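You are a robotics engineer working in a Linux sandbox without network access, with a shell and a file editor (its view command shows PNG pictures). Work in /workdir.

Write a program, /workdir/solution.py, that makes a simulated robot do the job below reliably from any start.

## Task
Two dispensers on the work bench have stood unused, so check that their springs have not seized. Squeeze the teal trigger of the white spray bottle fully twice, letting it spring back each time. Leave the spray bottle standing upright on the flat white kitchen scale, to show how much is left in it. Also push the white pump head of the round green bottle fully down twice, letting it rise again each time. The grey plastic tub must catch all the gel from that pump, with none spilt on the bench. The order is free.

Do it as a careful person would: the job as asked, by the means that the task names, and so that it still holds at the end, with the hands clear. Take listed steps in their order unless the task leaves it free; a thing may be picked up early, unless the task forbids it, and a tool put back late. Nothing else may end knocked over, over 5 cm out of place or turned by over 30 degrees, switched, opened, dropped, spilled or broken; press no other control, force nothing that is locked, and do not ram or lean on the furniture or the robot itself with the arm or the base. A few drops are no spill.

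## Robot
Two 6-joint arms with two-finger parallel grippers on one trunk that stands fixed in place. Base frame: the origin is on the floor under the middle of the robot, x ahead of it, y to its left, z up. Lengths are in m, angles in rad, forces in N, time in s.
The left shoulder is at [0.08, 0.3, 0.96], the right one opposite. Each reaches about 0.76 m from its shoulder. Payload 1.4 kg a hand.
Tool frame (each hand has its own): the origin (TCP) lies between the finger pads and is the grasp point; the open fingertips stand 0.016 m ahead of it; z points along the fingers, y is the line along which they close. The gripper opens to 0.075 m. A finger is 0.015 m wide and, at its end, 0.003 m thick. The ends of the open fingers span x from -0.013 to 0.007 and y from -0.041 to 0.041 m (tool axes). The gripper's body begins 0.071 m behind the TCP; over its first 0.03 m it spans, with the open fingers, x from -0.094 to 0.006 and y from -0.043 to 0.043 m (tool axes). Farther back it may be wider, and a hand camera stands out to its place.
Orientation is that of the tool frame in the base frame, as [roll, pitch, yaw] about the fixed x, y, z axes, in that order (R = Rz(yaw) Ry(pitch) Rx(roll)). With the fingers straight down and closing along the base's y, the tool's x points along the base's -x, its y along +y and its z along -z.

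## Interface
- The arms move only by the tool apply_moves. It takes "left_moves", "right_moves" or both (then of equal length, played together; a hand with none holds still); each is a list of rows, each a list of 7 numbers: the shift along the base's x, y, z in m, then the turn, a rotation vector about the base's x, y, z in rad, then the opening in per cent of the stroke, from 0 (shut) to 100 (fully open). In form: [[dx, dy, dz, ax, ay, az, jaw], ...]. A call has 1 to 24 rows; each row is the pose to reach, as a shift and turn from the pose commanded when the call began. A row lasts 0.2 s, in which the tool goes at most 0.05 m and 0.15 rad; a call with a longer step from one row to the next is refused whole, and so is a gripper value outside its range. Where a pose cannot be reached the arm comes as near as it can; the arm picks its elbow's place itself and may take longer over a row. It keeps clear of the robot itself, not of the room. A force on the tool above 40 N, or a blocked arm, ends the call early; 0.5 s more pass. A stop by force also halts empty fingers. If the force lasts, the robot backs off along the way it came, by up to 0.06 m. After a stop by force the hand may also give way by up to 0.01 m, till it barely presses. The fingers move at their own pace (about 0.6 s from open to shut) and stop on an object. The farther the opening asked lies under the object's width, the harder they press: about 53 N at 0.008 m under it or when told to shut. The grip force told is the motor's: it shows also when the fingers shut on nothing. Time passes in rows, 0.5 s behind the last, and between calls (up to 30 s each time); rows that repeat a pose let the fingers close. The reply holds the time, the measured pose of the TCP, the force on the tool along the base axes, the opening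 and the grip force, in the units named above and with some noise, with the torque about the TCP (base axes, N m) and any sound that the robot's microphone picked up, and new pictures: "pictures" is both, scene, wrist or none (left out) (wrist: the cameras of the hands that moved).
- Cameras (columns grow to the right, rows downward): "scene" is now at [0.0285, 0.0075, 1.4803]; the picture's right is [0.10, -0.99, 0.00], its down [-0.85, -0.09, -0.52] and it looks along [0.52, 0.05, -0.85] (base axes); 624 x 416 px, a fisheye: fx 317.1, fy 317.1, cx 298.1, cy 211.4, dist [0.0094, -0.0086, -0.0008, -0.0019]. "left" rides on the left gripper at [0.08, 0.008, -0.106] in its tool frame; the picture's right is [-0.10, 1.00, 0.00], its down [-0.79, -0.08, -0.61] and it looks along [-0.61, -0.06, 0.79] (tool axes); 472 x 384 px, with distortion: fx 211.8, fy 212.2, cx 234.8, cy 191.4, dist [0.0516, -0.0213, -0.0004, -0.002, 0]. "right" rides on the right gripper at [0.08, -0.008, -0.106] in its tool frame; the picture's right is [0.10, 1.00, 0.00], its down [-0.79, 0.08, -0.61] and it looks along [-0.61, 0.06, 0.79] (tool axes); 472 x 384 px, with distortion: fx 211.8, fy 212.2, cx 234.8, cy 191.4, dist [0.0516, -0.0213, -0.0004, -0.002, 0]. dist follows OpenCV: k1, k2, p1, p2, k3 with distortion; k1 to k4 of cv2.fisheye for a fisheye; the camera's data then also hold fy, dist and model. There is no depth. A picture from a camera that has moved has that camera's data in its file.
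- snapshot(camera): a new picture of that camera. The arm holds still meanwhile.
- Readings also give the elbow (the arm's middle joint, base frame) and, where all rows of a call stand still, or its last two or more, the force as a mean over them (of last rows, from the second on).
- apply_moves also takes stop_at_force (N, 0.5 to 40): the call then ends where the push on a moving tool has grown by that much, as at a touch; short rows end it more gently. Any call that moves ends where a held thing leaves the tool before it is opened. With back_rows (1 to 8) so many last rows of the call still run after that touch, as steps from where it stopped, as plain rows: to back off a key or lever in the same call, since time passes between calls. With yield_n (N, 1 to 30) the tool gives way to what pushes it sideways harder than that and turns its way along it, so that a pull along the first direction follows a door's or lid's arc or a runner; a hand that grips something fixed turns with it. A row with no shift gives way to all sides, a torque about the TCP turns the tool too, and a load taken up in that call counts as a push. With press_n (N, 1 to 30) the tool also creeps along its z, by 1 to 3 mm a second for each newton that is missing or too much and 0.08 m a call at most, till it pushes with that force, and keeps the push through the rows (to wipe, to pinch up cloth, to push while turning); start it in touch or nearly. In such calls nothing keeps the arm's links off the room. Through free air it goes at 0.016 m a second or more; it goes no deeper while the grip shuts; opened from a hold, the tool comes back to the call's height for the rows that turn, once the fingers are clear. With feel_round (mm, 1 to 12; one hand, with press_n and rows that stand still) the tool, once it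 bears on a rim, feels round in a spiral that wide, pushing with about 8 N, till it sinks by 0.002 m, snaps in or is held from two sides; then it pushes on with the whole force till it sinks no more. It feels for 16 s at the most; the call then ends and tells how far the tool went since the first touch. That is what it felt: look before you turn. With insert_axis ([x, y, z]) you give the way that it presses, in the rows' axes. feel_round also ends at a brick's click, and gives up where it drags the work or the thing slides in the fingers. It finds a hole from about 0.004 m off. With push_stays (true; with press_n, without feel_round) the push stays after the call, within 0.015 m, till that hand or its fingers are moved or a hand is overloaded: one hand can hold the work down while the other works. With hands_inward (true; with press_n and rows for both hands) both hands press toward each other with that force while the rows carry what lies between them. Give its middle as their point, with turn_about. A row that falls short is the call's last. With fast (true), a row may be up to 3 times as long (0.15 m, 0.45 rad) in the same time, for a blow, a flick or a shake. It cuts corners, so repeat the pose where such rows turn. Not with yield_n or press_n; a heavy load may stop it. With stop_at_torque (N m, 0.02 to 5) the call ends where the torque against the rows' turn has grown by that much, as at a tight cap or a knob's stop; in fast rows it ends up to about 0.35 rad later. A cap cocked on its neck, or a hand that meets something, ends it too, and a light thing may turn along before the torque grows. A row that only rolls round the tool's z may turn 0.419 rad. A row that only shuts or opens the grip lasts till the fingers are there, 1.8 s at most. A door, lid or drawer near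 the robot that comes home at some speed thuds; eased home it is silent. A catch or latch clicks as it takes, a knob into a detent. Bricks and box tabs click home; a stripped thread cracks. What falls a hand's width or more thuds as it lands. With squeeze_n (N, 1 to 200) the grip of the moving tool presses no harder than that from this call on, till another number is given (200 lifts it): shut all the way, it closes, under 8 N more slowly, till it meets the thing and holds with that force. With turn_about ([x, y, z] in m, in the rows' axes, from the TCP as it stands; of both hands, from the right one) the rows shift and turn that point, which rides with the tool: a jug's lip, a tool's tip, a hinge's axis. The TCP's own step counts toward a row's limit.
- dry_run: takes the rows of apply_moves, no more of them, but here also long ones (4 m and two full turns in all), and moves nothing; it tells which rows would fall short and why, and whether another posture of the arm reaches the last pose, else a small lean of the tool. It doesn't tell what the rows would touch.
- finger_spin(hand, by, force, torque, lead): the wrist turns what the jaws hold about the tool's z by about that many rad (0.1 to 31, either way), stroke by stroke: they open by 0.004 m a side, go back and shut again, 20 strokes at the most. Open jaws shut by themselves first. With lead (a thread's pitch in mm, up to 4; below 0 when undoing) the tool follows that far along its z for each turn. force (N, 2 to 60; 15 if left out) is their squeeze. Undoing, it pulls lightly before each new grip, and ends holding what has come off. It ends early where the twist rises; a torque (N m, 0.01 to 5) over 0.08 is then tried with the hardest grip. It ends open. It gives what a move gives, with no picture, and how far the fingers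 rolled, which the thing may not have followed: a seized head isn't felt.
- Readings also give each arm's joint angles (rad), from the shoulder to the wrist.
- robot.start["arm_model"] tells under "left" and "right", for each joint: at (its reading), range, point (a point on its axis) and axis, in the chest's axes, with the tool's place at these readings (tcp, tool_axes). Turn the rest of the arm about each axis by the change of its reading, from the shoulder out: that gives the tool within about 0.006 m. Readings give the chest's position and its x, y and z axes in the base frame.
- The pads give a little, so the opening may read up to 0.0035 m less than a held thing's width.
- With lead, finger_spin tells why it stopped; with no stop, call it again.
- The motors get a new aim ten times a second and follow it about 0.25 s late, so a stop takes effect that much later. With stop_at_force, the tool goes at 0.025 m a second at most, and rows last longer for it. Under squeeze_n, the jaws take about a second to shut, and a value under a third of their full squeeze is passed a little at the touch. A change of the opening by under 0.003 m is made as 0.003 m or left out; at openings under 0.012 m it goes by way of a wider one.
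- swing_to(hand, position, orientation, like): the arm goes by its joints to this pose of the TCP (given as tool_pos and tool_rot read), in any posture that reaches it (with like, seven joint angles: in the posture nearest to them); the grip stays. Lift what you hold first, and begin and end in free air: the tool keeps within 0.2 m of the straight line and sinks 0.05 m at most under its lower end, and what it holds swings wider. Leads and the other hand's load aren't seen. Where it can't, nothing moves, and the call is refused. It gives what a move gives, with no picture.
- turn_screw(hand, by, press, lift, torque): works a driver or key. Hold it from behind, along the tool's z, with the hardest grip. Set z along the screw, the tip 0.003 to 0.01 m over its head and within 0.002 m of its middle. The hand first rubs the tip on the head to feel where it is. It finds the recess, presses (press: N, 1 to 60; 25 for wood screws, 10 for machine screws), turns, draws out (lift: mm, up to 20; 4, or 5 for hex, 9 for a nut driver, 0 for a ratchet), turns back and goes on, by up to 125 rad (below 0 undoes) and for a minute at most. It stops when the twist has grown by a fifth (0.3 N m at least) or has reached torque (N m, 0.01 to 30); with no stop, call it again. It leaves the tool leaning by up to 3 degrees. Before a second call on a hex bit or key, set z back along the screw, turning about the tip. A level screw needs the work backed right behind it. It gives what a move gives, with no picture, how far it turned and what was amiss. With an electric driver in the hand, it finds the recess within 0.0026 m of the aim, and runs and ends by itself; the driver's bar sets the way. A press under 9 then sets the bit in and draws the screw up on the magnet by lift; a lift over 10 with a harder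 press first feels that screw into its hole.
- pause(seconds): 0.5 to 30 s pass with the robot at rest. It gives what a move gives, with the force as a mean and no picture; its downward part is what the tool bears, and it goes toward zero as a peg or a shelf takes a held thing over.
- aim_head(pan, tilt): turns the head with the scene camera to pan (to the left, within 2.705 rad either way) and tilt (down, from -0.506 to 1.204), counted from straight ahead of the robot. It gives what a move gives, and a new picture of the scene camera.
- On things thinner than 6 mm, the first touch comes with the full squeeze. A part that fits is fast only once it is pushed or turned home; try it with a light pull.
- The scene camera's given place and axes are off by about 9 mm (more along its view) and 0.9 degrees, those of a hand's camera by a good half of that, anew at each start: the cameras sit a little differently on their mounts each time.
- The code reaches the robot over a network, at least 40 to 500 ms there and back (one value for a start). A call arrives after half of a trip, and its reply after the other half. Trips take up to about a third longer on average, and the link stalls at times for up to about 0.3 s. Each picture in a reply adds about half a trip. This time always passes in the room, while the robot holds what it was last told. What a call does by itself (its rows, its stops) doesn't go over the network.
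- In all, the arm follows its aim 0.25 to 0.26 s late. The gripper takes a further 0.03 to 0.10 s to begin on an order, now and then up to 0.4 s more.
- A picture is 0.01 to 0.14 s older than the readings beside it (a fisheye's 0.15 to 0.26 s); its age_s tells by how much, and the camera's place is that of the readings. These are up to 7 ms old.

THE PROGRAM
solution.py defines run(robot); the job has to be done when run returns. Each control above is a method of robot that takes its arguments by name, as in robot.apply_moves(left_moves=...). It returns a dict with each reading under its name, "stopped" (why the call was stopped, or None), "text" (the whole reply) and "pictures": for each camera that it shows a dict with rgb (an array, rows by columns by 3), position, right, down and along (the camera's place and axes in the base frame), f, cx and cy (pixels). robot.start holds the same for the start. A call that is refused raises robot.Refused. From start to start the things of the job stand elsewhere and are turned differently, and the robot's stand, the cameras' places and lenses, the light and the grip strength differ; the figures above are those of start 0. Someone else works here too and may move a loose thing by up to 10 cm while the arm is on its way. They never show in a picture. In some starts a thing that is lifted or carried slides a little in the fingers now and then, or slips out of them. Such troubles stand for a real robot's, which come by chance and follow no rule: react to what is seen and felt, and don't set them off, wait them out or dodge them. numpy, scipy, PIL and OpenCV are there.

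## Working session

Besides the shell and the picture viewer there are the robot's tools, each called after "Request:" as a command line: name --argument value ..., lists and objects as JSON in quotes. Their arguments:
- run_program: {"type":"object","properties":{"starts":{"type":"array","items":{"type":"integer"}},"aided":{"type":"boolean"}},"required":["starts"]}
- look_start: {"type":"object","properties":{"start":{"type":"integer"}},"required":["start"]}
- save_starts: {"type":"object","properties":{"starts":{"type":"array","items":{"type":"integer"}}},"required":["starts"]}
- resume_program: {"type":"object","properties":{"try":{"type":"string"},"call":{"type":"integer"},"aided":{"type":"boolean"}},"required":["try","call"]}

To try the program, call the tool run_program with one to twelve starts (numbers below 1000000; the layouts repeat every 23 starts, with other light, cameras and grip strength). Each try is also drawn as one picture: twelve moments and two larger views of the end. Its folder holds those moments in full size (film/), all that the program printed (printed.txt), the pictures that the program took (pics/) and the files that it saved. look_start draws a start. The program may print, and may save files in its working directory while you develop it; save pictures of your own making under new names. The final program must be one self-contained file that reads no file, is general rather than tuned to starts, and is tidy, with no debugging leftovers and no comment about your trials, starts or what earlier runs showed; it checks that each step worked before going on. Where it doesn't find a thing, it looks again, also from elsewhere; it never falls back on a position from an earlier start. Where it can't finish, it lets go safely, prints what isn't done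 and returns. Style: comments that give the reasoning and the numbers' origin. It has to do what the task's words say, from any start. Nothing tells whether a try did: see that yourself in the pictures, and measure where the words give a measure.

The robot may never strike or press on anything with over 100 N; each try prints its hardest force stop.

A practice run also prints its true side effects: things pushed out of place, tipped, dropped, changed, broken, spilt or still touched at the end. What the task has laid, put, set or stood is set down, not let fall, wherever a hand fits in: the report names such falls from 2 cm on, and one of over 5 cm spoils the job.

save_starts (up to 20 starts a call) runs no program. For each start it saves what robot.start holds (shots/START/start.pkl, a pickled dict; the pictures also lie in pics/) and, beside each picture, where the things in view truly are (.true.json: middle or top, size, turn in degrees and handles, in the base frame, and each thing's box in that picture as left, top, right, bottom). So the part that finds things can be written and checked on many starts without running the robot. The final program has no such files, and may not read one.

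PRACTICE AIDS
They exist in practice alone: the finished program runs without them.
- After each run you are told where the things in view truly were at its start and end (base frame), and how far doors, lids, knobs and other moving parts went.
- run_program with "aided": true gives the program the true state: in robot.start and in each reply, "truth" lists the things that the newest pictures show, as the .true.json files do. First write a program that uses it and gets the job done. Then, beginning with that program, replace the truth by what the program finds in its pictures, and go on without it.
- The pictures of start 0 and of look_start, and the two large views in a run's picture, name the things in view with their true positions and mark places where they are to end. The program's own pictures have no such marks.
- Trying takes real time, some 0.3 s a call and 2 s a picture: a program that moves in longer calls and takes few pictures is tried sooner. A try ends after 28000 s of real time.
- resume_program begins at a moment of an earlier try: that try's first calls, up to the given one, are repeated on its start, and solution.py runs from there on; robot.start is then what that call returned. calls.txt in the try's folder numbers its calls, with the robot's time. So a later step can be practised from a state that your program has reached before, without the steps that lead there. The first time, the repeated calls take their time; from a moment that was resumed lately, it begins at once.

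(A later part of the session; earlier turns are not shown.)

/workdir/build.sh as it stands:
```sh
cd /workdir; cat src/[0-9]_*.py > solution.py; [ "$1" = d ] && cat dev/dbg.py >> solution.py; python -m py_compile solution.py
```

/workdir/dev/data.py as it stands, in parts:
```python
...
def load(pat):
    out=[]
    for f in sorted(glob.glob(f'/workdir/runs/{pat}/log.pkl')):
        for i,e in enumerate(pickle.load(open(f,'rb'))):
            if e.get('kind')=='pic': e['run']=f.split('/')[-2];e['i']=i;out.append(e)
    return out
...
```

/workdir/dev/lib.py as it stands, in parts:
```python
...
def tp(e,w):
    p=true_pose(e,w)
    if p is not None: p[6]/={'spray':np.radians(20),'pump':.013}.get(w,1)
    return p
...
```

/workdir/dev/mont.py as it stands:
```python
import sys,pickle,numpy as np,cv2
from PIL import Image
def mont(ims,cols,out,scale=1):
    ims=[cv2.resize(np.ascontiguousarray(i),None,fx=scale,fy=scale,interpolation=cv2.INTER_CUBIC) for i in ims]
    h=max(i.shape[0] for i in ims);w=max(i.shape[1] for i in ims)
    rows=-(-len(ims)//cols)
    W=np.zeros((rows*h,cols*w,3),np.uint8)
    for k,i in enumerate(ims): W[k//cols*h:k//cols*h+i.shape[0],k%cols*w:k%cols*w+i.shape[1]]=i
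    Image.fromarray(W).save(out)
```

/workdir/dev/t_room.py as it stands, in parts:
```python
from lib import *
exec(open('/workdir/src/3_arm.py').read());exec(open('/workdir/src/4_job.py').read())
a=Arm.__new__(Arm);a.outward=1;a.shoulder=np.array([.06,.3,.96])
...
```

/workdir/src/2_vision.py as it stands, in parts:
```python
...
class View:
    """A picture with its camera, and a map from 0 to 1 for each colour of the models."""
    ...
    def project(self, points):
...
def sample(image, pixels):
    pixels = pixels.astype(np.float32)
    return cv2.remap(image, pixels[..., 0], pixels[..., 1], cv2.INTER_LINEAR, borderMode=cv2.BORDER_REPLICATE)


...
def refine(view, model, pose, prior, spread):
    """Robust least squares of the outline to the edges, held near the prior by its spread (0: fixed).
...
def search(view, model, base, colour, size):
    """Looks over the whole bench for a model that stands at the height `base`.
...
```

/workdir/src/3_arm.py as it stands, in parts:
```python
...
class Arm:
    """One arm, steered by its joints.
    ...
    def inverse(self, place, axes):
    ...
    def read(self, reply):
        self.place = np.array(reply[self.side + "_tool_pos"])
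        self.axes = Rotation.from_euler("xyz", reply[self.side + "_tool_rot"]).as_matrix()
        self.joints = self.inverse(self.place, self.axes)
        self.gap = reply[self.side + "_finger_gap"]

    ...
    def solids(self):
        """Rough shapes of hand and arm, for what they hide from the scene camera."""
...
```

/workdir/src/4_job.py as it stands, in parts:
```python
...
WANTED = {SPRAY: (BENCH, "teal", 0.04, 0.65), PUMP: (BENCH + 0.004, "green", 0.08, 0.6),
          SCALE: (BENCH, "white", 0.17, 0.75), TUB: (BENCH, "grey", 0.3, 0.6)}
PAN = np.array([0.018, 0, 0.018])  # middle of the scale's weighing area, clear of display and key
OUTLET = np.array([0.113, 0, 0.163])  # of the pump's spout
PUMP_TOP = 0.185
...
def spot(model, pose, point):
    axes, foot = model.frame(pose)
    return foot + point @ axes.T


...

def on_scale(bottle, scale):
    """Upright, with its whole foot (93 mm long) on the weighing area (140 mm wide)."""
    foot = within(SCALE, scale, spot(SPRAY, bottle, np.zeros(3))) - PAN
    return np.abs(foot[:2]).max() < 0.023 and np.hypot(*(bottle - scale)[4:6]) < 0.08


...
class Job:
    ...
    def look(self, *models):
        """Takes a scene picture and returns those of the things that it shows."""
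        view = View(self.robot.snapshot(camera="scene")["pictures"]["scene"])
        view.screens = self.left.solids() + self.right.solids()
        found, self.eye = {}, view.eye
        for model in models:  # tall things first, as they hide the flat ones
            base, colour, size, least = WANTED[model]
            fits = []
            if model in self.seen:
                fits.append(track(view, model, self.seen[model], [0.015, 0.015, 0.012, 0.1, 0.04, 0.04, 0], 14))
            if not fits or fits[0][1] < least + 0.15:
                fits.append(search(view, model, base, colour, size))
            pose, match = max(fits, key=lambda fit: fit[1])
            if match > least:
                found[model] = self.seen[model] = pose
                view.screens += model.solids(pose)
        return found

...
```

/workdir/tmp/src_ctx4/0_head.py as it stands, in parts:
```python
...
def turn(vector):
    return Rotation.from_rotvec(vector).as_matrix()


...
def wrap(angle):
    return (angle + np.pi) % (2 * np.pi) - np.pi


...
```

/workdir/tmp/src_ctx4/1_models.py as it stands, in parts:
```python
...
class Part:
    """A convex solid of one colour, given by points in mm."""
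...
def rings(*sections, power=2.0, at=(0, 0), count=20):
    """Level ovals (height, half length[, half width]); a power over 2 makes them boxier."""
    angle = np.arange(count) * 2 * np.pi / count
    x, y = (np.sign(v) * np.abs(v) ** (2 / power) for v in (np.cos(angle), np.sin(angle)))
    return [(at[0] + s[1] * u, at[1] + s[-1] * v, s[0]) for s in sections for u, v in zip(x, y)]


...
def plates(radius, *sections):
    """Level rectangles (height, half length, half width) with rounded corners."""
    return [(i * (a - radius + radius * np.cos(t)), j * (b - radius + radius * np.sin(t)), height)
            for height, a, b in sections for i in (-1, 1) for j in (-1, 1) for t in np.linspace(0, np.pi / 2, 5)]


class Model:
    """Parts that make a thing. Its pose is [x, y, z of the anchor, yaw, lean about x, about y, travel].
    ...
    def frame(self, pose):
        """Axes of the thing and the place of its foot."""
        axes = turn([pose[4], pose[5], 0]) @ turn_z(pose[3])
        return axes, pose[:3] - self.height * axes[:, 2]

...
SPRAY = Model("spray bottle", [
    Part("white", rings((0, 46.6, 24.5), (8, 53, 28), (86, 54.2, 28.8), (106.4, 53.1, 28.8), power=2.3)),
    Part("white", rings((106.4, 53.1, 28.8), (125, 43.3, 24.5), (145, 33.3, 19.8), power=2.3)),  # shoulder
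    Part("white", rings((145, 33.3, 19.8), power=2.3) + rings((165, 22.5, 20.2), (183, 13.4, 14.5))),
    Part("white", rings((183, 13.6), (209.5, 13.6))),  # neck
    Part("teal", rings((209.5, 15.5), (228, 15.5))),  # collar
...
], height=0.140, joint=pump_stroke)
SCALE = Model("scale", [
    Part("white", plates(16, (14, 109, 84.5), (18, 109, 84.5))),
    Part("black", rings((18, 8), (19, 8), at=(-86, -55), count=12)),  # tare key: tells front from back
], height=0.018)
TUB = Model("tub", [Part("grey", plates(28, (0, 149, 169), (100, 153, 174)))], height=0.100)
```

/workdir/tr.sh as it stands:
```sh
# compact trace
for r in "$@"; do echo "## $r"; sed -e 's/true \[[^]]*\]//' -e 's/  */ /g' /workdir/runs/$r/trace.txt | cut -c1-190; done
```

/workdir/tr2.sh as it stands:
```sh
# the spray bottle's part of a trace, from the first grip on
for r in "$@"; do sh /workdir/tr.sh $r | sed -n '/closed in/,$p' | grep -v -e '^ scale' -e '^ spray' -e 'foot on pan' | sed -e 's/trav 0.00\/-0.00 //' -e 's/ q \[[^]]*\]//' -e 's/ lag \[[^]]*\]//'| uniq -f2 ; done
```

```bash
cd /workdir/dev && cat > t_flip.py <<'E'
from lib import *
import pickle,glob
for f in sorted(glob.glob('../runs/02[1-4]*/log.pkl')):
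    L=[e for e in pickle.load(open(f,'rb')) if e['kind']=='pic' and any(x[0]=='scale' for x in e['fits'])]
    e=L[0];v=View(e['pic']);p=max((x for x in e['fits'] if x[0]=='scale'),key=lambda x:x[2])[1]
    b=max((x for x in e['fits'] if x[0]=='spray bottle'),key=lambda x:x[2])[1];v.screens=SPRAY.solids(b)
    sp=[0.03, 0.03, 0.012, 0.3, 0.02, 0.02, 0];q=p+np.r_[0,0,0,np.pi,0,0,0]
    print(f.split('/')[-2],'%.2f flipped %.2f'%(refine(v,SCALE,p,p,sp)[1],refine(v,SCALE,q,q,sp)[1]),[[(round(x[2],2),int(abs(wrap(x[1][3]))>1)) for x in e['fits'] if x[0]=='scale'] for e in L[1:] if sum(x[0]=='scale' for x in e['fits'])>1])
E
python t_flip.py | sed 's/np.float64//g'
```

```text
021_start1 0.98 flipped 0.95 []
021_start23 0.97 flipped 0.94 []
022_start24 0.98 flipped 0.95 []
022_start25 1.00 flipped 0.95 []
022_start26 0.98 flipped 0.93 []
022_start27 1.00 flipped 0.95 []
022_start28 0.95 flipped 0.94 [[((0.88), 0), ((0.66), 1)]]
022_start29 0.97 flipped 0.94 []
023_start26 0.97 flipped 0.93 []
023_start29 0.96 flipped 0.94 []
024_start30 0.97 flipped 0.94 []
024_start31 0.96 flipped 0.93 []
024_start32 0.99 flipped 0.94 []
024_start33 0.97 flipped 0.95 [[((0.89), 0), ((0.78), 1)]]
024_start34 0.97 flipped 0.94 [[((0.87), 0), ((0.87), 1)]]
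024_start35 0.96 flipped 0.94 [[((0.89), 0), ((0.92), 1)]]
```

```bash
cd /workdir && python - <<'E'
s=open('src/1_models.py').read()
old=s[s.index('SCALE = Model('):s.index('TUB = Model(')]
s=s.replace(old,'''SCALE = Model("scale", [Part("white", plates(16, (14, 109, 84.5), (18, 109, 84.5)))], height=0.018)
''')
open('src/1_models.py','w').write(s)
s=open('src/4_job.py').read()
s=s.replace('''OUTLET = ''','''TARE_KEY = np.array(rings((19, 5), at=(-86, -55))) / 1000
OUTLET = ''',1)
s=s.replace('''def on_scale(''','''def right_way_round(view, scale, before):
    """The scale's two ends look alike but for its black key, which the bottle may hide later on."""
    ways = scale, scale + np.pi * (np.arange(7) == 3)
    if before is not None:
        return max(ways, key=lambda way: np.cos(way[3] - before[3]))
    return min(ways, key=lambda way: sample(view.maps["white"], view.project(spot(SCALE, way, TARE_KEY))[None]).mean())


def on_scale(''',1)
s=s.replace('''            if match > least:
''','''            if match > least:
                if model is SCALE:
                    pose = right_way_round(view, pose, self.seen.get(SCALE))
''',1)
open('src/4_job.py','w').write(s)
E
cd dev; cat > t_flip.py <<'E'
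from lib import *
exec(open('/workdir/src/3_arm.py').read());exec(open('/workdir/src/4_job.py').read())
import pickle,glob
P=[[e for e in pickle.load(open(f,'rb')) if e['kind']=='pic' and any(x[0]=='scale' for x in e['fits'])][0] for f in sorted(glob.glob('../runs/02[1-4]*/log.pkl'))]
for e in P:
    v=View(e['pic']);b,mb=search(v,SPRAY,*WANTED[SPRAY][:3]);v.screens=SPRAY.solids(b);p,m=search(v,SCALE,*WANTED[SCALE][:3]);p=right_way_round(v,p,None)
    print('%.2f %.2f'%(mb,m),((p-tp(e,'scale'))[:3]*1000).round(),'yaw %.2f'%wrap(p[3]),['%.2f'%sample(v.maps["white"], v.project(spot(SCALE, w, TARE_KEY))[None]).mean() for w in(p,p+np.pi*(np.arange(7)==3))])
E
python t_flip.py
```

```text
0.87 1.00 [-8. 23.  9.] yaw 0.01 ['0.33', '1.00']
0.92 1.00 [33. -6.  7.] yaw 0.00 ['0.42', '1.00']
0.85 1.00 [6. 8. 5.] yaw 0.00 ['0.51', '1.00']
0.94 0.99 [ -8.  -3. -16.] yaw -0.00 ['0.31', '1.00']
0.86 1.00 [10. -1.  5.] yaw 0.01 ['0.33', '1.00']
0.98 1.00 [10. 14.  1.] yaw 0.02 ['0.22', '1.00']
0.94 1.00 [9. 6. 7.] yaw 0.01 ['0.59', '1.00']
0.96 1.00 [ 5. 10.  1.] yaw -0.00 ['0.45', '1.00']
0.90 1.00 [ 9. -1.  5.] yaw 0.01 ['0.40', '1.00']
0.98 1.00 [ 6. 10.  0.] yaw -0.00 ['0.41', '1.00']
0.87 1.00 [16.  6.  5.] yaw 0.01 ['0.37', '1.00']
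0.92 0.99 [-3.  4.  0.] yaw 0.01 ['0.44', '1.00']
0.94 1.00 [ 7. -5.  9.] yaw -0.01 ['0.46', '1.00']
0.90 1.00 [  2. -17. -17.] yaw -0.01 ['0.47', '1.00']
0.91 1.00 [-0.  2.  5.] yaw -0.00 ['0.28', '1.00']
0.95 1.00 [-8. 10. -0.] yaw -0.00 ['0.44', '1.00']
```

```bash
cd /workdir && sed -i 's/return sunk if sunk > 0.005 else 0.0  # less may be an error of the arm.s readings/return sunk if sunk > 0.007 else 0.0  # up to 5 mm come from the errors of the readings/' src/4_job.py && sh build.sh d && grep -n "sunk >" src/4_job.py
```

```text
297:        return sunk if sunk > 0.007 else 0.0  # up to 5 mm come from the errors of the readings
```

Request:
run_program --starts '[46,47,48,49,50,51,52,53]' --aided true

```text
start 46: the program ran to its end; ended at 187 s after 134 calls; force stops 0; side effects: none; picture: runs/025_start46/film.png
truly, at the start (base frame, m): spray bottle trigger middle [0.504, 0.043, 1.085], turned to -0.0 degrees (shut 0.0, open 20.0); spray bottle middle [0.532, 0.066, 0.995], turned 39.0 degrees; kitchen scale pan top [0.548, 0.26, 0.878], turned -90.0 degrees; stain gel pump middle [0.592, -0.15, 1.038], slid to -0.0 (shut 0.0, open 0.013); kitchen scale tare button middle [0.444, 0.205, 0.879], slid to -0.0 (shut 0.0, open 0.002); kitchen scale middle [0.53, 0.26, 0.869], turned -90.0 degrees; drip tub middle [0.57, -0.2, 0.91], turned 90.0 degrees; sponge middle [0.7, 0.32, 0.876]; stain gel pump bottle middle [0.57, -0.15, 0.934], turned 90.0 degrees; soap end middle [0.73, 0.13, 0.867], turned 60.0 degrees; face cloth middle [0.53, 0.679, 0.863], its own corners [[0.621, 0.572, 0.863], [0.638, 0.768, 0.863], [0.442, 0.783, 0.863], [0.422, 0.59, 0.864]], 100% lying open; enamel bowl middle [0.82, 0.23, 0.888], turned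 90.0 degrees; docket pad middle [0.72, -0.42, 0.864], turned -90.0 degrees; dosing cup middle [0.82, 0.4, 0.898], turned -90.0 degrees
truly, at the end (base frame, m): spray bottle trigger middle [0.506, 0.239, 1.103], turned to -0.0 degrees (shut 0.0, open 20.0); spray bottle middle [0.538, 0.257, 1.013], turned 29.0 degrees; stain gel pump middle [0.592, -0.15, 1.038], slid to -0.0 (shut 0.0, open 0.013); kitchen scale middle [0.53, 0.26, 0.869], turned -90.0 degrees; stain gel pump bottle middle [0.57, -0.15, 0.934], turned 90.0 degrees; drip tub middle [0.57, -0.2, 0.91], turned 90.0 degrees; sponge middle [0.7, 0.32, 0.876]
truly, parts that move: spray bottle trigger turns from 0 (shut) to 20 (open) degrees: -0 at the start, -0 to 20 on the way, -0 at the end; stain gel pump slides from 0 (shut) to 13 (open) mm: -0 at the start, -0 to 13 on the way, -0 at the end; kitchen scale tare button slides from 0 (shut) to 2 (open) mm: -0 at the start, -0 to -0 on the way, -0 at the end; bobble remover switch turns from 0 (shut) to 50 (open) degrees: -0 at the start, -0 to -0 on the way, -0 at the end
done

start 47: the program ran to its end; ended at 181 s after 118 calls; force stops 0; side effects: none; picture: runs/025_start47/film.png
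truly, at the start (base frame, m): spray bottle middle [0.511, 0.033, 0.995], turned 171.0 degrees; kitchen scale pan top [0.598, 0.26, 0.878], turned -90.0 degrees; stain gel pump middle [0.642, -0.15, 1.038], slid to -0.0 (shut 0.0, open 0.013); kitchen scale middle [0.58, 0.26, 0.869], turned -90.0 degrees; drip tub middle [0.62, -0.2, 0.91], turned 90.0 degrees; stain gel pump bottle middle [0.62, -0.15, 0.934], turned 90.0 degrees; sponge middle [0.75, 0.32, 0.876]; soap end middle [0.78, 0.13, 0.867], turned 60.0 degrees; face cloth middle [0.58, 0.679, 0.863], its own corners [[0.671, 0.572, 0.863], [0.688, 0.768, 0.863], [0.492, 0.783, 0.863], [0.472, 0.59, 0.864]], 100% lying open
truly, at the end (base frame, m): spray bottle trigger middle [0.602, 0.22, 1.103], turned to -0.0 degrees (shut 0.0, open 20.0); spray bottle middle [0.585, 0.253, 1.013], turned 117.0 degrees; stain gel pump middle [0.641, -0.15, 1.038], slid to -0.0 (shut 0.0, open 0.013); kitchen scale middle [0.58, 0.26, 0.869], turned -90.0 degrees; drip tub middle [0.62, -0.2, 0.91], turned 90.0 degrees; stain gel pump bottle middle [0.62, -0.15, 0.934], turned 90.0 degrees
truly, parts that move: stain gel pump slides from 0 (shut) to 13 (open) mm: -0 at the start, -0 to 13 on the way, -0 at the end; spray bottle trigger turns from 0 (shut) to 20 (open) degrees: -0 at the start, -0 to 20 on the way, -0 at the end; bobble remover switch turns from 0 (shut) to 50 (open) degrees: -0 at the start, -0 to -0 on the way, -0 at the end
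done

start 48: the program ran to its end; ended at 183 s after 164 calls; force stops 0; side effects: none; picture: runs/025_start48/film.png
truly, at the start (base frame, m): spray bottle trigger middle [0.6, 0.067, 1.085], turned to -0.0 degrees (shut 0.0, open 20.0); spray bottle middle [0.582, 0.099, 0.995], turned 119.0 degrees; kitchen scale pan top [0.498, 0.26, 0.878], turned -90.0 degrees; stain gel pump middle [0.542, -0.15, 1.038], slid to -0.0 (shut 0.0, open 0.013); kitchen scale tare button middle [0.394, 0.205, 0.879], slid to -0.0 (shut 0.0, open 0.002); drip tub middle [0.52, -0.2, 0.91], turned 90.0 degrees; kitchen scale middle [0.48, 0.26, 0.869], turned -90.0 degrees; stain gel pump bottle middle [0.52, -0.15, 0.934], turned 90.0 degrees; sponge middle [0.65, 0.32, 0.876]; rubber stamp middle [0.67, -0.56, 0.899], turned -90.0 degrees; face cloth middle [0.48, 0.679, 0.863], its own corners [[0.571, 0.572, 0.863], [0.588, 0.768, 0.863], [0.392, 0.783, 0.863], [0.372, 0.59, 0.864]], 100% lying open; button blank dish middle [0.81, -0.44, 0.867], turned -90.0 degrees; knitted wool mat middle [0.828, -0.228, 0.863], its own corners [[0.919, -0.325, 0.863], [0.911, -0.128, 0.863], [0.742, -0.133, 0.863], [0.75, -0.33, 0.863]], 100% lying open
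truly, at the end (base frame, m): spray bottle trigger middle [0.467, 0.232, 1.103], turned to -0.0 degrees (shut 0.0, open 20.0); spray bottle middle [0.495, 0.256, 1.013], turned 40.0 degrees; stain gel pump middle [0.542, -0.15, 1.038], slid to -0.0 (shut 0.0, open 0.013); kitchen scale middle [0.48, 0.26, 0.869], turned -90.0 degrees; stain gel pump bottle middle [0.52, -0.15, 0.934], turned 90.0 degrees; drip tub middle [0.52, -0.2, 0.91], turned 90.0 degrees; sponge middle [0.65, 0.32, 0.876]; docket pad middle [0.67, -0.42, 0.864], turned -90.0 degrees
truly, parts that move: spray bottle trigger turns from 0 (shut) to 20 (open) degrees: -0 at the start, -0 to 20 on the way, -0 at the end; stain gel pump slides from 0 (shut) to 13 (open) mm: -0 at the start, -0 to 13 on the way, -0 at the end; kitchen scale tare button slides from 0 (shut) to 2 (open) mm: -0 at the start, -0 to -0 on the way, -0 at the end; bobble remover switch turns from 0 (shut) to 50 (open) degrees: -0 at the start, -0 to -0 on the way, -0 at the end; soap mill pusher lid turns from 0 (shut) to 100 (open) degrees: -0 at the start, -0 to -0 on the way, -0 at the end
done

start 49: the program ran to its end; ended at 162 s after 107 calls; force stops 0; side effects: none; picture: runs/025_start49/film.png
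truly, at the start (base frame, m): spray bottle middle [0.47, 0.119, 0.995], turned 163.0 degrees; kitchen scale pan top [0.548, 0.26, 0.878], turned -90.0 degrees; stain gel pump middle [0.592, -0.15, 1.038], slid to -0.0 (shut 0.0, open 0.013); kitchen scale middle [0.53, 0.26, 0.869], turned -90.0 degrees; drip tub middle [0.57, -0.2, 0.91], turned 90.0 degrees; sponge middle [0.7, 0.32, 0.876]; stain gel pump bottle middle [0.57, -0.15, 0.934], turned 90.0 degrees; soap end middle [0.73, 0.13, 0.867], turned 60.0 degrees; face cloth middle [0.53, 0.679, 0.863], its own corners [[0.621, 0.572, 0.863], [0.638, 0.768, 0.863], [0.442, 0.783, 0.863], [0.422, 0.59, 0.864]], 100% lying open; enamel bowl middle [0.82, 0.23, 0.888], turned 90.0 degrees; docket pad middle [0.72, -0.42, 0.864], turned -90.0 degrees; dosing cup middle [0.82, 0.4, 0.898], turned -90.0 degrees
truly, at the end (base frame, m): spray bottle trigger middle [0.556, 0.226, 1.103], turned to -0.0 degrees (shut 0.0, open 20.0); spray bottle middle [0.538, 0.259, 1.013], turned 118.0 degrees; stain gel pump middle [0.592, -0.15, 1.038], slid to -0.0 (shut 0.0, open 0.013); kitchen scale middle [0.53, 0.26, 0.869], turned -90.0 degrees; stain gel pump bottle middle [0.57, -0.15, 0.934], turned 90.0 degrees; drip tub middle [0.57, -0.2, 0.91], turned 90.0 degrees; sponge middle [0.7, 0.32, 0.876]
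truly, parts that move: stain gel pump slides from 0 (shut) to 13 (open) mm: -0 at the start, -0 to 13 on the way, -0 at the end; spray bottle trigger turns from 0 (shut) to 20 (open) degrees: -0 at the start, -0 to 20 on the way, -0 at the end; kitchen scale tare button slides from 0 (shut) to 2 (open) mm: -0 at the start, -0 to -0 on the way, -0 at the end; bobble remover switch turns from 0 (shut) to 50 (open) degrees: -0 at the start, -0 to -0 on the way, -0 at the end
done

start 50: the program ran to its end; ended at 198 s after 170 calls; force stops 0; side effects: none; picture: runs/025_start50/film.png
truly, at the start (base frame, m): spray bottle trigger middle [0.552, 0.019, 1.085], turned to -0.0 degrees (shut 0.0, open 20.0); spray bottle middle [0.532, 0.05, 0.995], turned 123.0 degrees; kitchen scale pan top [0.598, 0.21, 0.878], turned -90.0 degrees; stain gel pump middle [0.642, -0.2, 1.038], slid to -0.0 (shut 0.0, open 0.013); kitchen scale middle [0.58, 0.21, 0.869], turned -90.0 degrees; drip tub middle [0.62, -0.25, 0.91], turned 90.0 degrees; stain gel pump bottle middle [0.62, -0.2, 0.934], turned 90.0 degrees; sponge middle [0.75, 0.27, 0.876]; face cloth middle [0.58, 0.629, 0.863], its own corners [[0.671, 0.522, 0.863], [0.688, 0.718, 0.863], [0.492, 0.733, 0.863], [0.472, 0.54, 0.864]], 100% lying open; soap end middle [0.78, 0.08, 0.867], turned 60.0 degrees
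truly, at the end (base frame, m): spray bottle trigger middle [0.609, 0.175, 1.103], turned to -0.0 degrees (shut 0.0, open 20.0); spray bottle middle [0.592, 0.208, 1.013], turned 118.0 degrees; kitchen scale pan top [0.598, 0.21, 0.878], turned -90.0 degrees; stain gel pump middle [0.642, -0.2, 1.038], slid to -0.0 (shut 0.0, open 0.013); kitchen scale middle [0.58, 0.21, 0.869], turned -90.0 degrees; stain gel pump bottle middle [0.62, -0.2, 0.934], turned 90.0 degrees; drip tub middle [0.62, -0.25, 0.91], turned 90.0 degrees
truly, parts that move: spray bottle trigger turns from 0 (shut) to 20 (open) degrees: -0 at the start, -0 to 20 on the way, -0 at the end; stain gel pump slides from 0 (shut) to 13 (open) mm: -0 at the start, -0 to 13 on the way, -0 at the end; kitchen scale tare button slides from 0 (shut) to 2 (open) mm: -0 at the start, -0 to -0 on the way, -0 at the end; bobble remover switch turns from 0 (shut) to 50 (open) degrees: -0 at the start, -0 to -0 on the way, -0 at the end
setback: the spray bottle slides in the fingers
setback: the spray bottle slides in the fingers
done

start 51: the program ran to its end; ended at 323 s after 248 calls; force stops 0; side effects: spray tipped; spray on the floor; picture: runs/025_start51/film.png
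truly, at the start (base frame, m): spray bottle trigger middle [0.451, -0.029, 1.085], turned to -0.0 degrees (shut 0.0, open 20.0); spray bottle middle [0.448, 0.008, 0.995], turned 95.0 degrees; kitchen scale pan top [0.548, 0.21, 0.878], turned -90.0 degrees; stain gel pump middle [0.592, -0.2, 1.038], slid to -0.0 (shut 0.0, open 0.013); kitchen scale tare button middle [0.444, 0.155, 0.879], slid to -0.0 (shut 0.0, open 0.002); kitchen scale middle [0.53, 0.21, 0.869], turned -90.0 degrees; drip tub middle [0.57, -0.25, 0.91], turned 90.0 degrees; stain gel pump bottle middle [0.57, -0.2, 0.934], turned 90.0 degrees; sponge middle [0.7, 0.27, 0.876]; face cloth middle [0.53, 0.629, 0.863], its own corners [[0.621, 0.522, 0.863], [0.638, 0.718, 0.863], [0.442, 0.733, 0.863], [0.422, 0.54, 0.864]], 100% lying open; soap end middle [0.73, 0.08, 0.867], turned 60.0 degrees; dosing cup middle [0.82, 0.35, 0.898], turned -90.0 degrees; enamel bowl middle [0.82, 0.18, 0.888], turned 90.0 degrees; stirring paddle middle [0.72, 0.6, 0.865], turned 110.0 degrees; docket pad middle [0.72, -0.47, 0.864], turned -90.0 degrees
truly, at the end (base frame, m): spray bottle trigger middle [0.193, 0.157, 0.05], turned to -0.0 degrees (shut 0.0, open 20.0); spray bottle middle [0.152, 0.244, 0.036], turned 45.0 degrees; kitchen scale pan top [0.549, 0.21, 0.878], turned -90.0 degrees; stain gel pump middle [0.592, -0.2, 1.038], slid to -0.0 (shut 0.0, open 0.013); face cloth middle [0.53, 0.629, 0.863], its own corners [[0.621, 0.522, 0.863], [0.638, 0.718, 0.863], [0.442, 0.733, 0.863], [0.422, 0.54, 0.864]], 100% lying open; kitchen scale middle [0.531, 0.21, 0.869], turned -90.0 degrees; drip tub middle [0.57, -0.25, 0.91], turned 90.0 degrees; stain gel pump bottle middle [0.57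, -0.2, 0.934], turned 90.0 degrees
truly, parts that move: spray bottle trigger turns from 0 (shut) to 20 (open) degrees: -0 at the start, -0 to 20 on the way, -0 at the end; stain gel pump slides from 0 (shut) to 13 (open) mm: -0 at the start, -0 to 13 on the way, -0 at the end; kitchen scale tare button slides from 0 (shut) to 2 (open) mm: -0 at the start, -0 to -0 on the way, -0 at the end; bobble remover switch turns from 0 (shut) to 50 (open) degrees: -0 at the start, -0 to -0 on the way, -0 at the end
setback: cannot find the spray bottle
setback: cannot find the spray bottle
setback: cannot find the spray bottle
setback: cannot find the spray bottle
setback: cannot find the spray bottle
setback: cannot find the spray bottle
setback: cannot find the spray bottle
setback: cannot find the spray bottle
setback: cannot find the spray bottle
setback: cannot find the spray bottle
not done: the spray bottle was not seen on the scale

start 52: the program ran to its end; ended at 162 s after 135 calls; force stops 0; side effects: none; picture: runs/025_start52/film.png
truly, at the start (base frame, m): spray bottle trigger middle [0.55, 0.01, 1.085], turned to -0.0 degrees (shut 0.0, open 20.0); spray bottle middle [0.563, 0.045, 0.995], turned 69.0 degrees; kitchen scale pan top [0.548, 0.26, 0.878], turned -90.0 degrees; stain gel pump middle [0.592, -0.15, 1.038], slid to -0.0 (shut 0.0, open 0.013); kitchen scale tare button middle [0.444, 0.205, 0.879], slid to -0.0 (shut 0.0, open 0.002); kitchen scale middle [0.53, 0.26, 0.869], turned -90.0 degrees; drip tub middle [0.57, -0.2, 0.91], turned 90.0 degrees; sponge middle [0.7, 0.32, 0.876]; stain gel pump bottle middle [0.57, -0.15, 0.934], turned 90.0 degrees; soap end middle [0.73, 0.13, 0.867], turned 60.0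 degrees; face cloth middle [0.53, 0.679, 0.863], its own corners [[0.621, 0.572, 0.863], [0.638, 0.768, 0.863], [0.442, 0.783, 0.863], [0.422, 0.59, 0.864]], 100% lying open; enamel bowl middle [0.82, 0.23, 0.888], turned 90.0 degrees; docket pad middle [0.72, -0.42, 0.864], turned -90.0 degrees; dosing cup middle [0.82, 0.4, 0.898], turned -90.0 degrees
truly, at the end (base frame, m): spray bottle trigger middle [0.499, 0.226, 1.103], turned to -0.0 degrees (shut 0.0, open 20.0); spray bottle middle [0.53, 0.245, 1.013], turned 32.0 degrees; stain gel pump middle [0.592, -0.15, 1.038], slid to -0.0 (shut 0.0, open 0.013); kitchen scale middle [0.53, 0.26, 0.869], turned -90.0 degrees; stain gel pump bottle middle [0.57, -0.15, 0.934], turned 90.0 degrees; drip tub middle [0.57, -0.2, 0.91], turned 90.0 degrees; sponge middle [0.7, 0.32, 0.876]
truly, parts that move: spray bottle trigger turns from 0 (shut) to 20 (open) degrees: -0 at the start, -0 to 20 on the way, -0 at the end; stain gel pump slides from 0 (shut) to 13 (open) mm: -0 at the start, -0 to 13 on the way, -0 at the end; kitchen scale tare button slides from 0 (shut) to 2 (open) mm: -0 at the start, -0 to -0 on the way, -0 at the end; bobble remover switch turns from 0 (shut) to 50 (open) degrees: -0 at the start, -0 to -0 on the way, -0 at the end
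done

start 53: the program ran to its end; ended at 134 s after 114 calls; force stops 0; side effects: none; picture: runs/025_start53/film.png
truly, at the start (base frame, m): spray bottle middle [0.533, 0.075, 0.995], turned 175.0 degrees; stain gel pump middle [0.592, -0.1, 1.038], slid to -0.0 (shut 0.0, open 0.013); kitchen scale tare button middle [0.444, 0.255, 0.879], slid to -0.0 (shut 0.0, open 0.002); kitchen scale middle [0.53, 0.31, 0.869], turned -90.0 degrees; drip tub middle [0.57, -0.15, 0.91], turned 90.0 degrees; sponge middle [0.7, 0.37, 0.876]; stain gel pump bottle middle [0.57, -0.1, 0.934], turned 90.0 degrees; soap end middle [0.73, 0.18, 0.867], turned 60.0 degrees; docket pad middle [0.72, -0.37, 0.864], turned -90.0 degrees; enamel bowl middle [0.82, 0.28, 0.888], turned 90.0 degrees; dosing cup middle [0.82, 0.45, 0.898], turned -90.0 degrees
truly, at the end (base frame, m): spray bottle trigger middle [0.564, 0.274, 1.103], turned to -0.0 degrees (shut 0.0, open 20.0); spray bottle middle [0.542, 0.302, 1.013], turned 128.0 degrees; stain gel pump middle [0.592, -0.1, 1.038], slid to -0.0 (shut 0.0, open 0.013); kitchen scale middle [0.53, 0.31, 0.869], turned -90.0 degrees; drip tub middle [0.57, -0.15, 0.91], turned 90.0 degrees; stain gel pump bottle middle [0.57, -0.1, 0.934], turned 90.0 degrees; sponge middle [0.7, 0.37, 0.876]
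truly, parts that move: stain gel pump slides from 0 (shut) to 13 (open) mm: -0 at the start, -0 to 13 on the way, -0 at the end; kitchen scale tare button slides from 0 (shut) to 2 (open) mm: -0 at the start, -0 to -0 on the way, -0 at the end; spray bottle trigger turns from 0 (shut) to 20 (open) degrees: -0 at the start, -0 to 20 on the way, -0 at the end; bobble remover switch turns from 0 (shut) to 50 (open) degrees: -0 at the start, -0 to -0 on the way, -0 at the end
done
```

```bash
cd /workdir && python sum.py 025 | grep -v "MISSING\|cannot find\|^ *$" | cut -c1-330
```

```text
025_start46 calls 134 low {'pump': 0.87, 'spray': 0.52} | done
  pump 0.81/0.85@142 0.87/0.93@149 0.91/0.97@151 0.90/0.97@155 0.97/1.00@158 0.98/1.00@165 | 0.76/0.79@131 0.87/0.92@149 0.90/0.95@150 0.96/0.98@155 0.96/0.99@158 |
   [ -37 -194 -0 ] in(90,-51) gap30.8 L8.8 s3.2 L8.7 s-1.4 L8.6 s-0.9 L8.6 s-1.4 L8.7 s-0.5 DOWN[ 1 -0 16 ] [-9 -3 -0 ] in(90,-58) gap52.1 click gap52.1 click [-8 -2 -0 ]
025_start47 calls 118 low {'pump': 0.89, 'spray': 0.56} | done
  pump 0.87/0.88@128 0.98/1.00@151 | 0.89/0.92@130 0.97/1.00@154 0.96/1.00@158 |
   [-113 -230 0 ] in(0,-7) gap32.1 
 L8.5 s4.8 L8.4 s0.6 L8.2 s-0.4 L8.3 s0.2 L7.2 s-2.3 L7.3 s0.2 DOWN[-1 -4 18 ] [-9 -6 0 ] in(90,34) gap52.4 click gap52.5 click [-12 -3 0 ]
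025_start48 calls 164 low {'pump': 0.89, 'spray': 0.63} | done
  pump 0.96/1.00@131 0.98/1.00@147 0.99/1.00@153 | 0.96/1.00@132 0.99/1.00@149 |
   [ 53 -162 0 ] in(0,-61) gap30.0 L8.9 s6.3 L8.7 s0.7 L8.6 s-0.4 L8.5 s0.4 L8.5 s4.6 L7.8 s-0.4 DOWN[-1 1 16 ] [0 2 0 ] in(90,41) gap52.4 click gap52.4 click [-34 27 0 ] in(90,-5) gap31.2 L8.0 s4.2 L7.6 s-0.7 DOWN[ 1 -1 17 ] [-2 -3 -0 ]
025_start49 calls 107 low {'pump': 0.81, 'spray': 0.62} | done
  pump 0.95/1.00@135 0.99/1.00@153 | 0.96/1.00@138 0.93/1.00@149 |
   [-101 -148 0 ] in(0,-17) gap30.6 L7.9 s2.2 L7.9 s-1.7 L8.1 s-1.2 L7.8 s-0.8 L7.9 s-0.1 DOWN[ 0 0 15 ] [-7 -2 -0 ] in(90,34) gap52.1 click gap52.4 click [-7 3 -0 ]
025_start50 calls 170 low {'pump': 0.77, 'spray': 0.6} | done
  pump 0.89/0.92@136 0.96/1.00@154 0.96/1.00@161 | 0.86/0.89@136 0.96/0.99@153 0.94/1.00@154 |
   [ -90 -160 0 ] in(0,-57) gap31.3 L9.2 s4.6 L5.1 s43.6 DOWN[ -36 -137 -14 ] 
   !! 75 83.0 SETBACK in weigh the spray bottle slides in the fingers []
 in(0,-70) gap30.2 L8.8 s13.2 DOWN[ -40 -140 -3 ] 
   !! 97 112.6 SETBACK in weigh the spray bottle slides in the fingers []
 in(0,-76) gap30.2 L9.2 s4.4 L9.3 s10.3 L9.2 s2.6 L7.9 s-4.2 L7.3 s-0.9 DOWN[ 0 2 17 ] [-4 -1 -0 ] in(90,33) gap52.2 click gap52.2 click [-6 1 -0 ]
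025_start51 calls scale low {'pump': 0.81, 'spray': 0.61} | not done: the spray bottle was not seen on the scale
  pump 0.98/1.00@127 0.94/1.00@148 | 0.97/1.00@138 0.94/1.00@144 |
   [-119 -203 0 ] in(0,-84) gap30.1 
 L8.6 s3.3 L8.4 s-2.4 L8.7 s0.3 L8.5 s-2.1 L7.8 s-3.3 L7.9 s0.2 DOWN[ 1 3 15 ] [-6 2 0 ] in(90,34) gap52.5 click gap52.5 click 
025_start52 calls 135 low {'pump': 0.89, 'spray': 0.57} | done
  pump 0.98/1.00@138 0.96/1.00@154 | 0.97/1.00@132 0.96/1.00@149 |
   [ -8 -216 -0 ] in(90,-21) gap30.0 L7.9 s5.1 L8.1 s0.7 L8.2 s0.3 L7.9 s-0.2 L8.0 s-0.5 DOWN[ 1 -6 16 ] [-6 -8 -0 ] in(90,-57) gap49.7 click gap52.4 click [-17 -13 -0 ]
025_start53 calls 114 low {'pump': 0.84, 'spray': 0.59} | done
  pump 0.97/1.00@135 0.96/1.00@154 | 0.97/1.00@133 0.96/1.00@153 |
   [ -40 -241 0 ] in(0,-4) gap30.8 L9.1 s4.2 L9.0 s0.5 L8.8 s-0.4 L9.0 s-0.8 L8.9 s-0.5 L8.6 s-0.3 DOWN[ 1 -0 19 ] [-4 -2 0 ] in(90,42) gap52.2 click gap52.0 click [-4 -2 -0 ]
```

```bash
cd /workdir && sh tr2.sh 025_start51 | sed -n '/weigh returned/,$p' | head -36 | cut -c1-150
```

```text
 82 95.5 == weigh returned
 86 102.0 scene [0.89 1. ] 
 86 102.0 ranged h 18 yaw -57 tilt 0 | off [ 0 12 11 26 18 -24] on pan [-6. 2. 0.] 0.018
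 89 106.8 sight spray [0.79 0.82] yaw -57 tilt 0 | off [ -4 -3 -2 41 -114 -60] tcp [ 10. -110.2 241.9] gap 74.9 
 92 111.0 sight spray [0.81 0.82] yaw -57 tilt 0 | off [ -5 2 3 -8 -112 -56] tcp [ 23.1 -76.3 196.8] gap 74.9 
 95 113.2 sight spray [0.81 0.81] yaw -57 tilt 0 | off [ -6 1 7 -31 -112 -57] tcp [ 16.4 -74. 200.1] gap 74.9 
 98 115.4 sight spray [0.82 0.79] yaw -57 tilt 0 | off [ -5 2 6 -36 -113 -55] tcp [ 15.6 -75.6 203.3] gap 74.9 
101 118.6 sight spray [0.84 0.85] yaw -57 tilt 0 | off [ -8 4 8 -49 -100 -62] tcp [ 19.2 -39.1 199.4] gap 74.9 
104 120.8 sight spray [0.85 0.86] yaw -57 tilt 0 | off [ -8 6 10 -46 -95 -66] tcp [ 16.6 -40. 196.2] gap 74.9 
106 122.2 sight spray [0.83 0.83] yaw -57 tilt 0 | off [ -7 6 10 -48 -95 -67] tcp [ 15.6 -39.3 198.1] gap 74.9 
109 124.8 sight spray [0.68 0.68] yaw -58 tilt 0 | off [ -7 5 9 -44 -84 -71] tcp [ 14.9 -0.2 204.3] gap 74.9 
112 127.0 sight spray [0.69 0.73] yaw -58 tilt 0 | off [ -8 6 9 -40 -82 -74] tcp [ 15.5 0.2 204.7] gap 74.9 
114 128.4 sight spray [0.69 0.68] yaw -58 tilt 0 | off [ -7 6 9 -36 -81 -73] tcp [ 15.6 0.4 203.8] gap 74.9 
114 128.4 closed in: angle 90 heading 34 joints [-0.51 0.24 2.06 -0.97 1.03 0.09]
115 131.3 jaw 64 gap 52.5 click
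116 133.1 jaw 100 gap 74.9 
117 133.1 sight spray [0.68 0.66] yaw -59 tilt 0 | off [ -9 6 9 -22 -81 -84] trav -0.00/-0.00 tcp [ 13.4 1.1 202. ] gap 74.9 
119 134.9 sight spray [0.66 0.66] yaw -59 tilt 0 | off [ -9 4 10 -25 -79 -87] tcp [ 13.4 1.6 202.6] gap 74.9 
121 136.2 sight spray [0.65 0.65] yaw -59 tilt 0 | off [ -9 4 10 -25 -79 -87] tcp [ 14.9 0.2 202.5] gap 74.9 
123 137.6 sight spray [0.65 0.65] yaw -59 tilt 0 | off [ -9 4 10 -27 -77 -86] tcp [ 15.2 0.4 204.6] gap 74.9 
124 140.0 jaw 64 gap 52.5 click
125 141.8 jaw 100 gap 74.6 
126 141.8 sight spray [0.65 0.69] yaw -60 tilt 0 | off [ -8 4 10 -17 -78 -82] trav -0.02/-0.00 tcp [ 14.4 0.2 203.7] gap 74.6 
126 141.8 == squeeze returned
130 150.4 scene [ 0.05 -0.32 1. ] 
134 157.3 scene [ 0.06 -0.28 1. ] 
136 160.4 scene [ 0.05 -0.31 1. ] 
138 164.0 scene [ 0.07 -0.34 1. ] 
140 167.2 scene [ 0.05 -0.26 1. ] 
142 170.2 scene [ 0.06 -0.32 1. ] 
146 175.0 scene [ 0.06 -0.3 1. ] 
148 178.1 scene [ 0.06 -0.31 1. ] 
150 181.6 scene [ 0.05 -0.32 1. ] 
152 184.8 scene [ 0.06 -0.27 1. ] 
154 187.8 scene [ 0.05 -0.29 1. ] 
158 192.3 scene [ 0.05 -0.28 1. ] 
```

View /workdir/runs/025_start51/film.png

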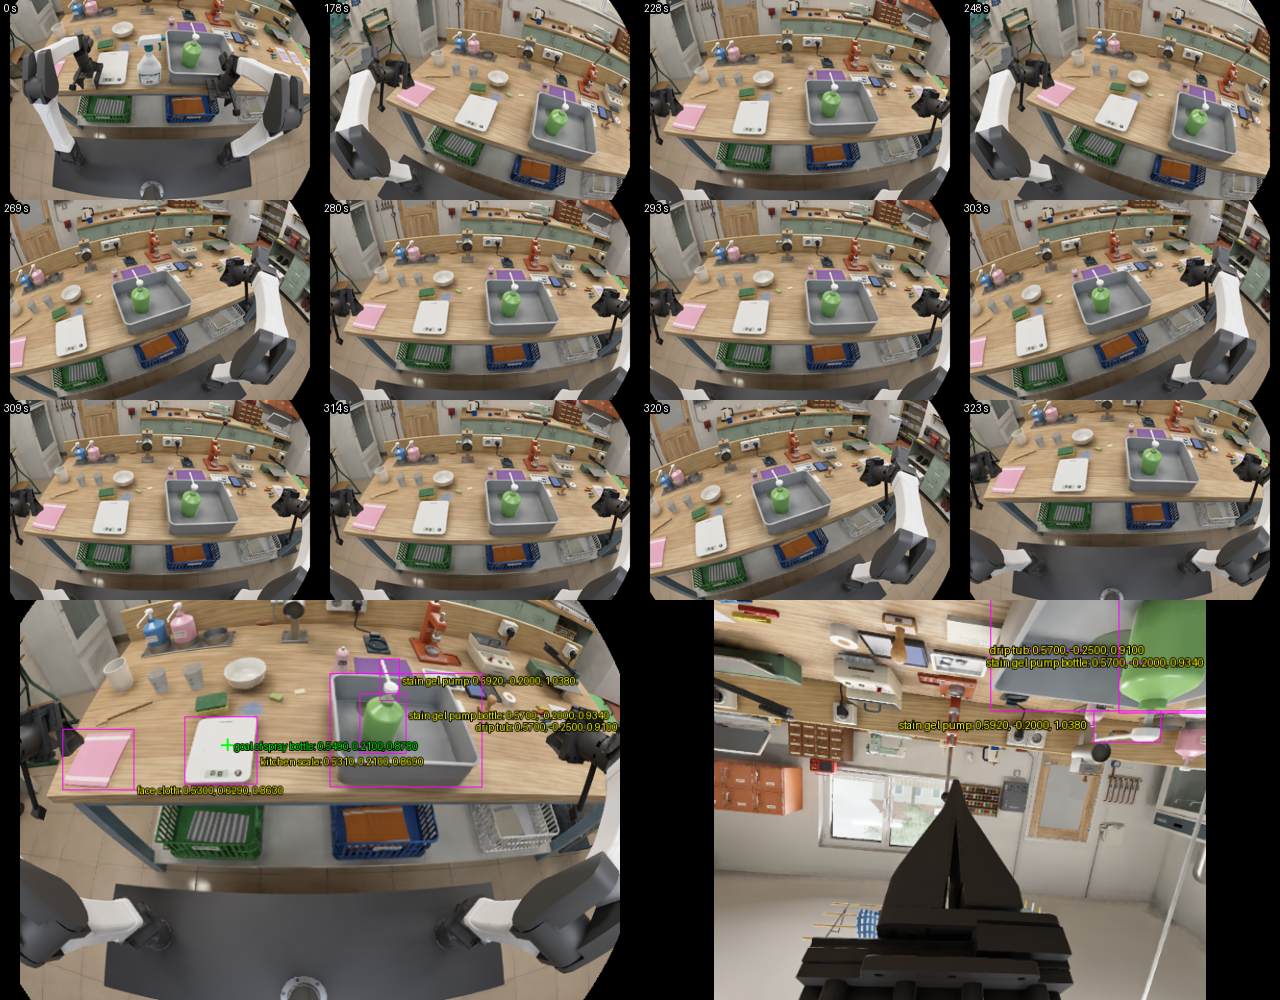

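```bash
cd /workdir/dev && cat > t_rows.py <<'E'
from lib import *
exec(open('/workdir/src/3_arm.py').read())
import pickle,sys
a=Arm.__new__(Arm);a.outward=1;a.shoulder=np.array([.06,.3,.96])
np.set_printoptions(precision=3)
L=pickle.load(open(f'../runs/{sys.argv[1]}/log.pkl','rb'))
for e in L:
    if e['kind']=='move' and int(sys.argv[2])<=e['n']<=int(sys.argv[3]):
        r=e['res'];p=np.array(r['left_tool_pos']);R=Rotation.from_euler('xyz',r['left_tool_rot']).as_matrix()
        print(e['n'],'rows',len(e['rows']),'end',p,'dir',R[:,2],'q',a.inverse(p,R),r['stopped'],r.get('heard'))
        if e['n']==int(sys.argv[2])+int(sys.argv[4]): print(np.array(e['rows']))
E
python t_rows.py 025_start51 125 128 2; cd ..; sh tr2.sh 025_start48 | grep -B3 -A3 "squeeze returned" | cut -c1-150
```

```text
125 rows 6 end [0.537 0.197 1.093] dir [0.857 0.495 0.143] q [-0.514  0.245  2.078 -1.028  1.02   0.136] None None
127 rows 6 end [0.465 0.153 1.077] dir [0.861 0.49  0.137] q [-0.731  0.198  2.256 -1.295  1.221  0.3  ] None None
[[ -0.013  -0.007  -0.002   0.006   0.002  -0.001 100.   ]
 [ -0.026  -0.014  -0.004   0.01    0.005  -0.003 100.   ]
 [ -0.039  -0.022  -0.006   0.011   0.004  -0.003 100.   ]
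 [ -0.052  -0.029  -0.008   0.01    0.005  -0.003 100.   ]
 [ -0.065  -0.036  -0.01    0.012   0.005  -0.003 100.   ]
 [ -0.078  -0.043  -0.013   0.012   0.007  -0.003 100.   ]]
128 rows 20 end [0.358 0.33  1.133] dir [ 0.885 -0.003 -0.466] q [ 0.171 -0.568  1.963  0.667 -0.153  0.098] None None
121 128.3 jaw 64 gap 52.4 click
122 130.0 jaw 100 gap 74.5 
123 130.0 sight spray [0.71 0.71] yaw -54 tilt 0 | off [ -9 1 3 16 -32 -41] trav -0.02/-0.00 tcp [ 14.8 1. 204.1] gap 74.5 
123 130.0 == squeeze returned
127 138.3 scene [ 0.38 -0.81 1. ] 
127 138.3 ranged h 18 yaw -96 tilt 0 | off [ 19 11 -11 19 1 -1] on pan [-34. 27. 0.] 0.018
130 142.9 sight spray [0.84 0.85] yaw -96 tilt 0 | off [ -6 3 14 8 14 -10] tcp [-10.8 -95.4 195.6] gap 49.8 
```

```bash
cd /workdir/dev && cat >> t_rows.py <<'E'
P=[e for e in L if e['kind']=='pic' and e['n']<int(sys.argv[3]) and e.get('pose') is not None][-1];b=P['pose'];print('bottle',b)
prev=[e for e in L if e['kind']=='move' and e['n']<int(sys.argv[3])][-1]['res'];e=[e for e in L if e['kind']=='move' and e['n']==int(sys.argv[3])][0]
p0=np.array(prev['left_tool_pos']);R0=Rotation.from_euler('xyz',prev['left_tool_rot']).as_matrix();ax,ft=SPRAY.frame(b)
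for r in e['rows'][::2]:
    p=p0+r[:3];R=turn(r[3:6])@R0
    print(p,[((p+R@[0,s*.04,.016]-ft)@ax*1000).round() for s in(-1,1)])
E
python t_rows.py 025_start51 128 128 5; python t_rows.py 025_start48 125 125 5
```

```text
128 rows 20 end [0.358 0.33  1.133] dir [ 0.885 -0.003 -0.466] q [ 0.171 -0.568  1.963  0.667 -0.153  0.098] None None
bottle [ 0.532  0.211  1.103  5.219 -0.078 -0.082 -0.016]
[0.476 0.163 1.088] [array([ 54., -57., 200.]), array([-26., -56., 205.])]
[0.494 0.184 1.107] [array([ 46., -32., 216.]), array([-33., -27., 227.])]
[0.506 0.207 1.122] [array([ 34., -12., 228.]), array([-44.,  -2., 245.])]
[0.512 0.232 1.132] [array([ 16.,   3., 237.]), array([-60.,  17., 258.])]
[0.51  0.256 1.138] [array([ -6.,  11., 243.]), array([-80.,  29., 267.])]
[0.5   0.279 1.141] [array([-31.,  11., 246.]), array([-103.,   34.,  272.])]
[0.482 0.3   1.142] [array([-57.,   2., 248.]), array([-128.,   30.,  273.])]
[0.456 0.316 1.14 ] [array([-85., -16., 250.]), array([-154.,   17.,  272.])]
[0.423 0.327 1.137] [array([-110.,  -42.,  252.]), array([-179.,   -6.,  269.])]
[0.384 0.331 1.134] [array([-132.,  -76.,  254.]), array([-201.,  -37.,  265.])]
125 rows 20 end [0.358 0.329 1.132] dir [ 0.881 -0.002 -0.472] q [ 0.165 -0.564  1.963  0.67  -0.148  0.079] None None
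bottle [ 0.487  0.26   1.096  5.357 -0.032 -0.041 -0.024]
[0.438 0.2   1.084] [array([ 59., -63., 202.]), array([-20., -54., 206.])]
[0.458 0.215 1.1  ] [array([ 60., -41., 215.]), array([-19., -28., 225.])]
[0.472 0.233 1.112] [array([ 55., -21., 225.]), array([-22.,  -4., 239.])]
[0.48  0.252 1.121] [array([ 45.,  -6., 231.]), array([-30.,  16., 250.])]
[0.481 0.271 1.127] [array([ 30.,   4., 236.]), array([-42.,  30., 257.])]
[0.474 0.289 1.131] [array([ 11.,   8., 238.]), array([-59.,  39., 260.])]
[0.46  0.306 1.132] [array([-11.,   4., 240.]), array([-79.,  39., 261.])]
[0.439 0.32  1.132] [array([-35.,  -8., 241.]), array([-101.,   32.,  260.])]
[0.411 0.328 1.132] [array([-59., -28., 244.]), array([-124.,   16.,  257.])]
[0.377 0.331 1.133] [array([-81., -56., 247.]), array([-146.,   -9.,  254.])]
```

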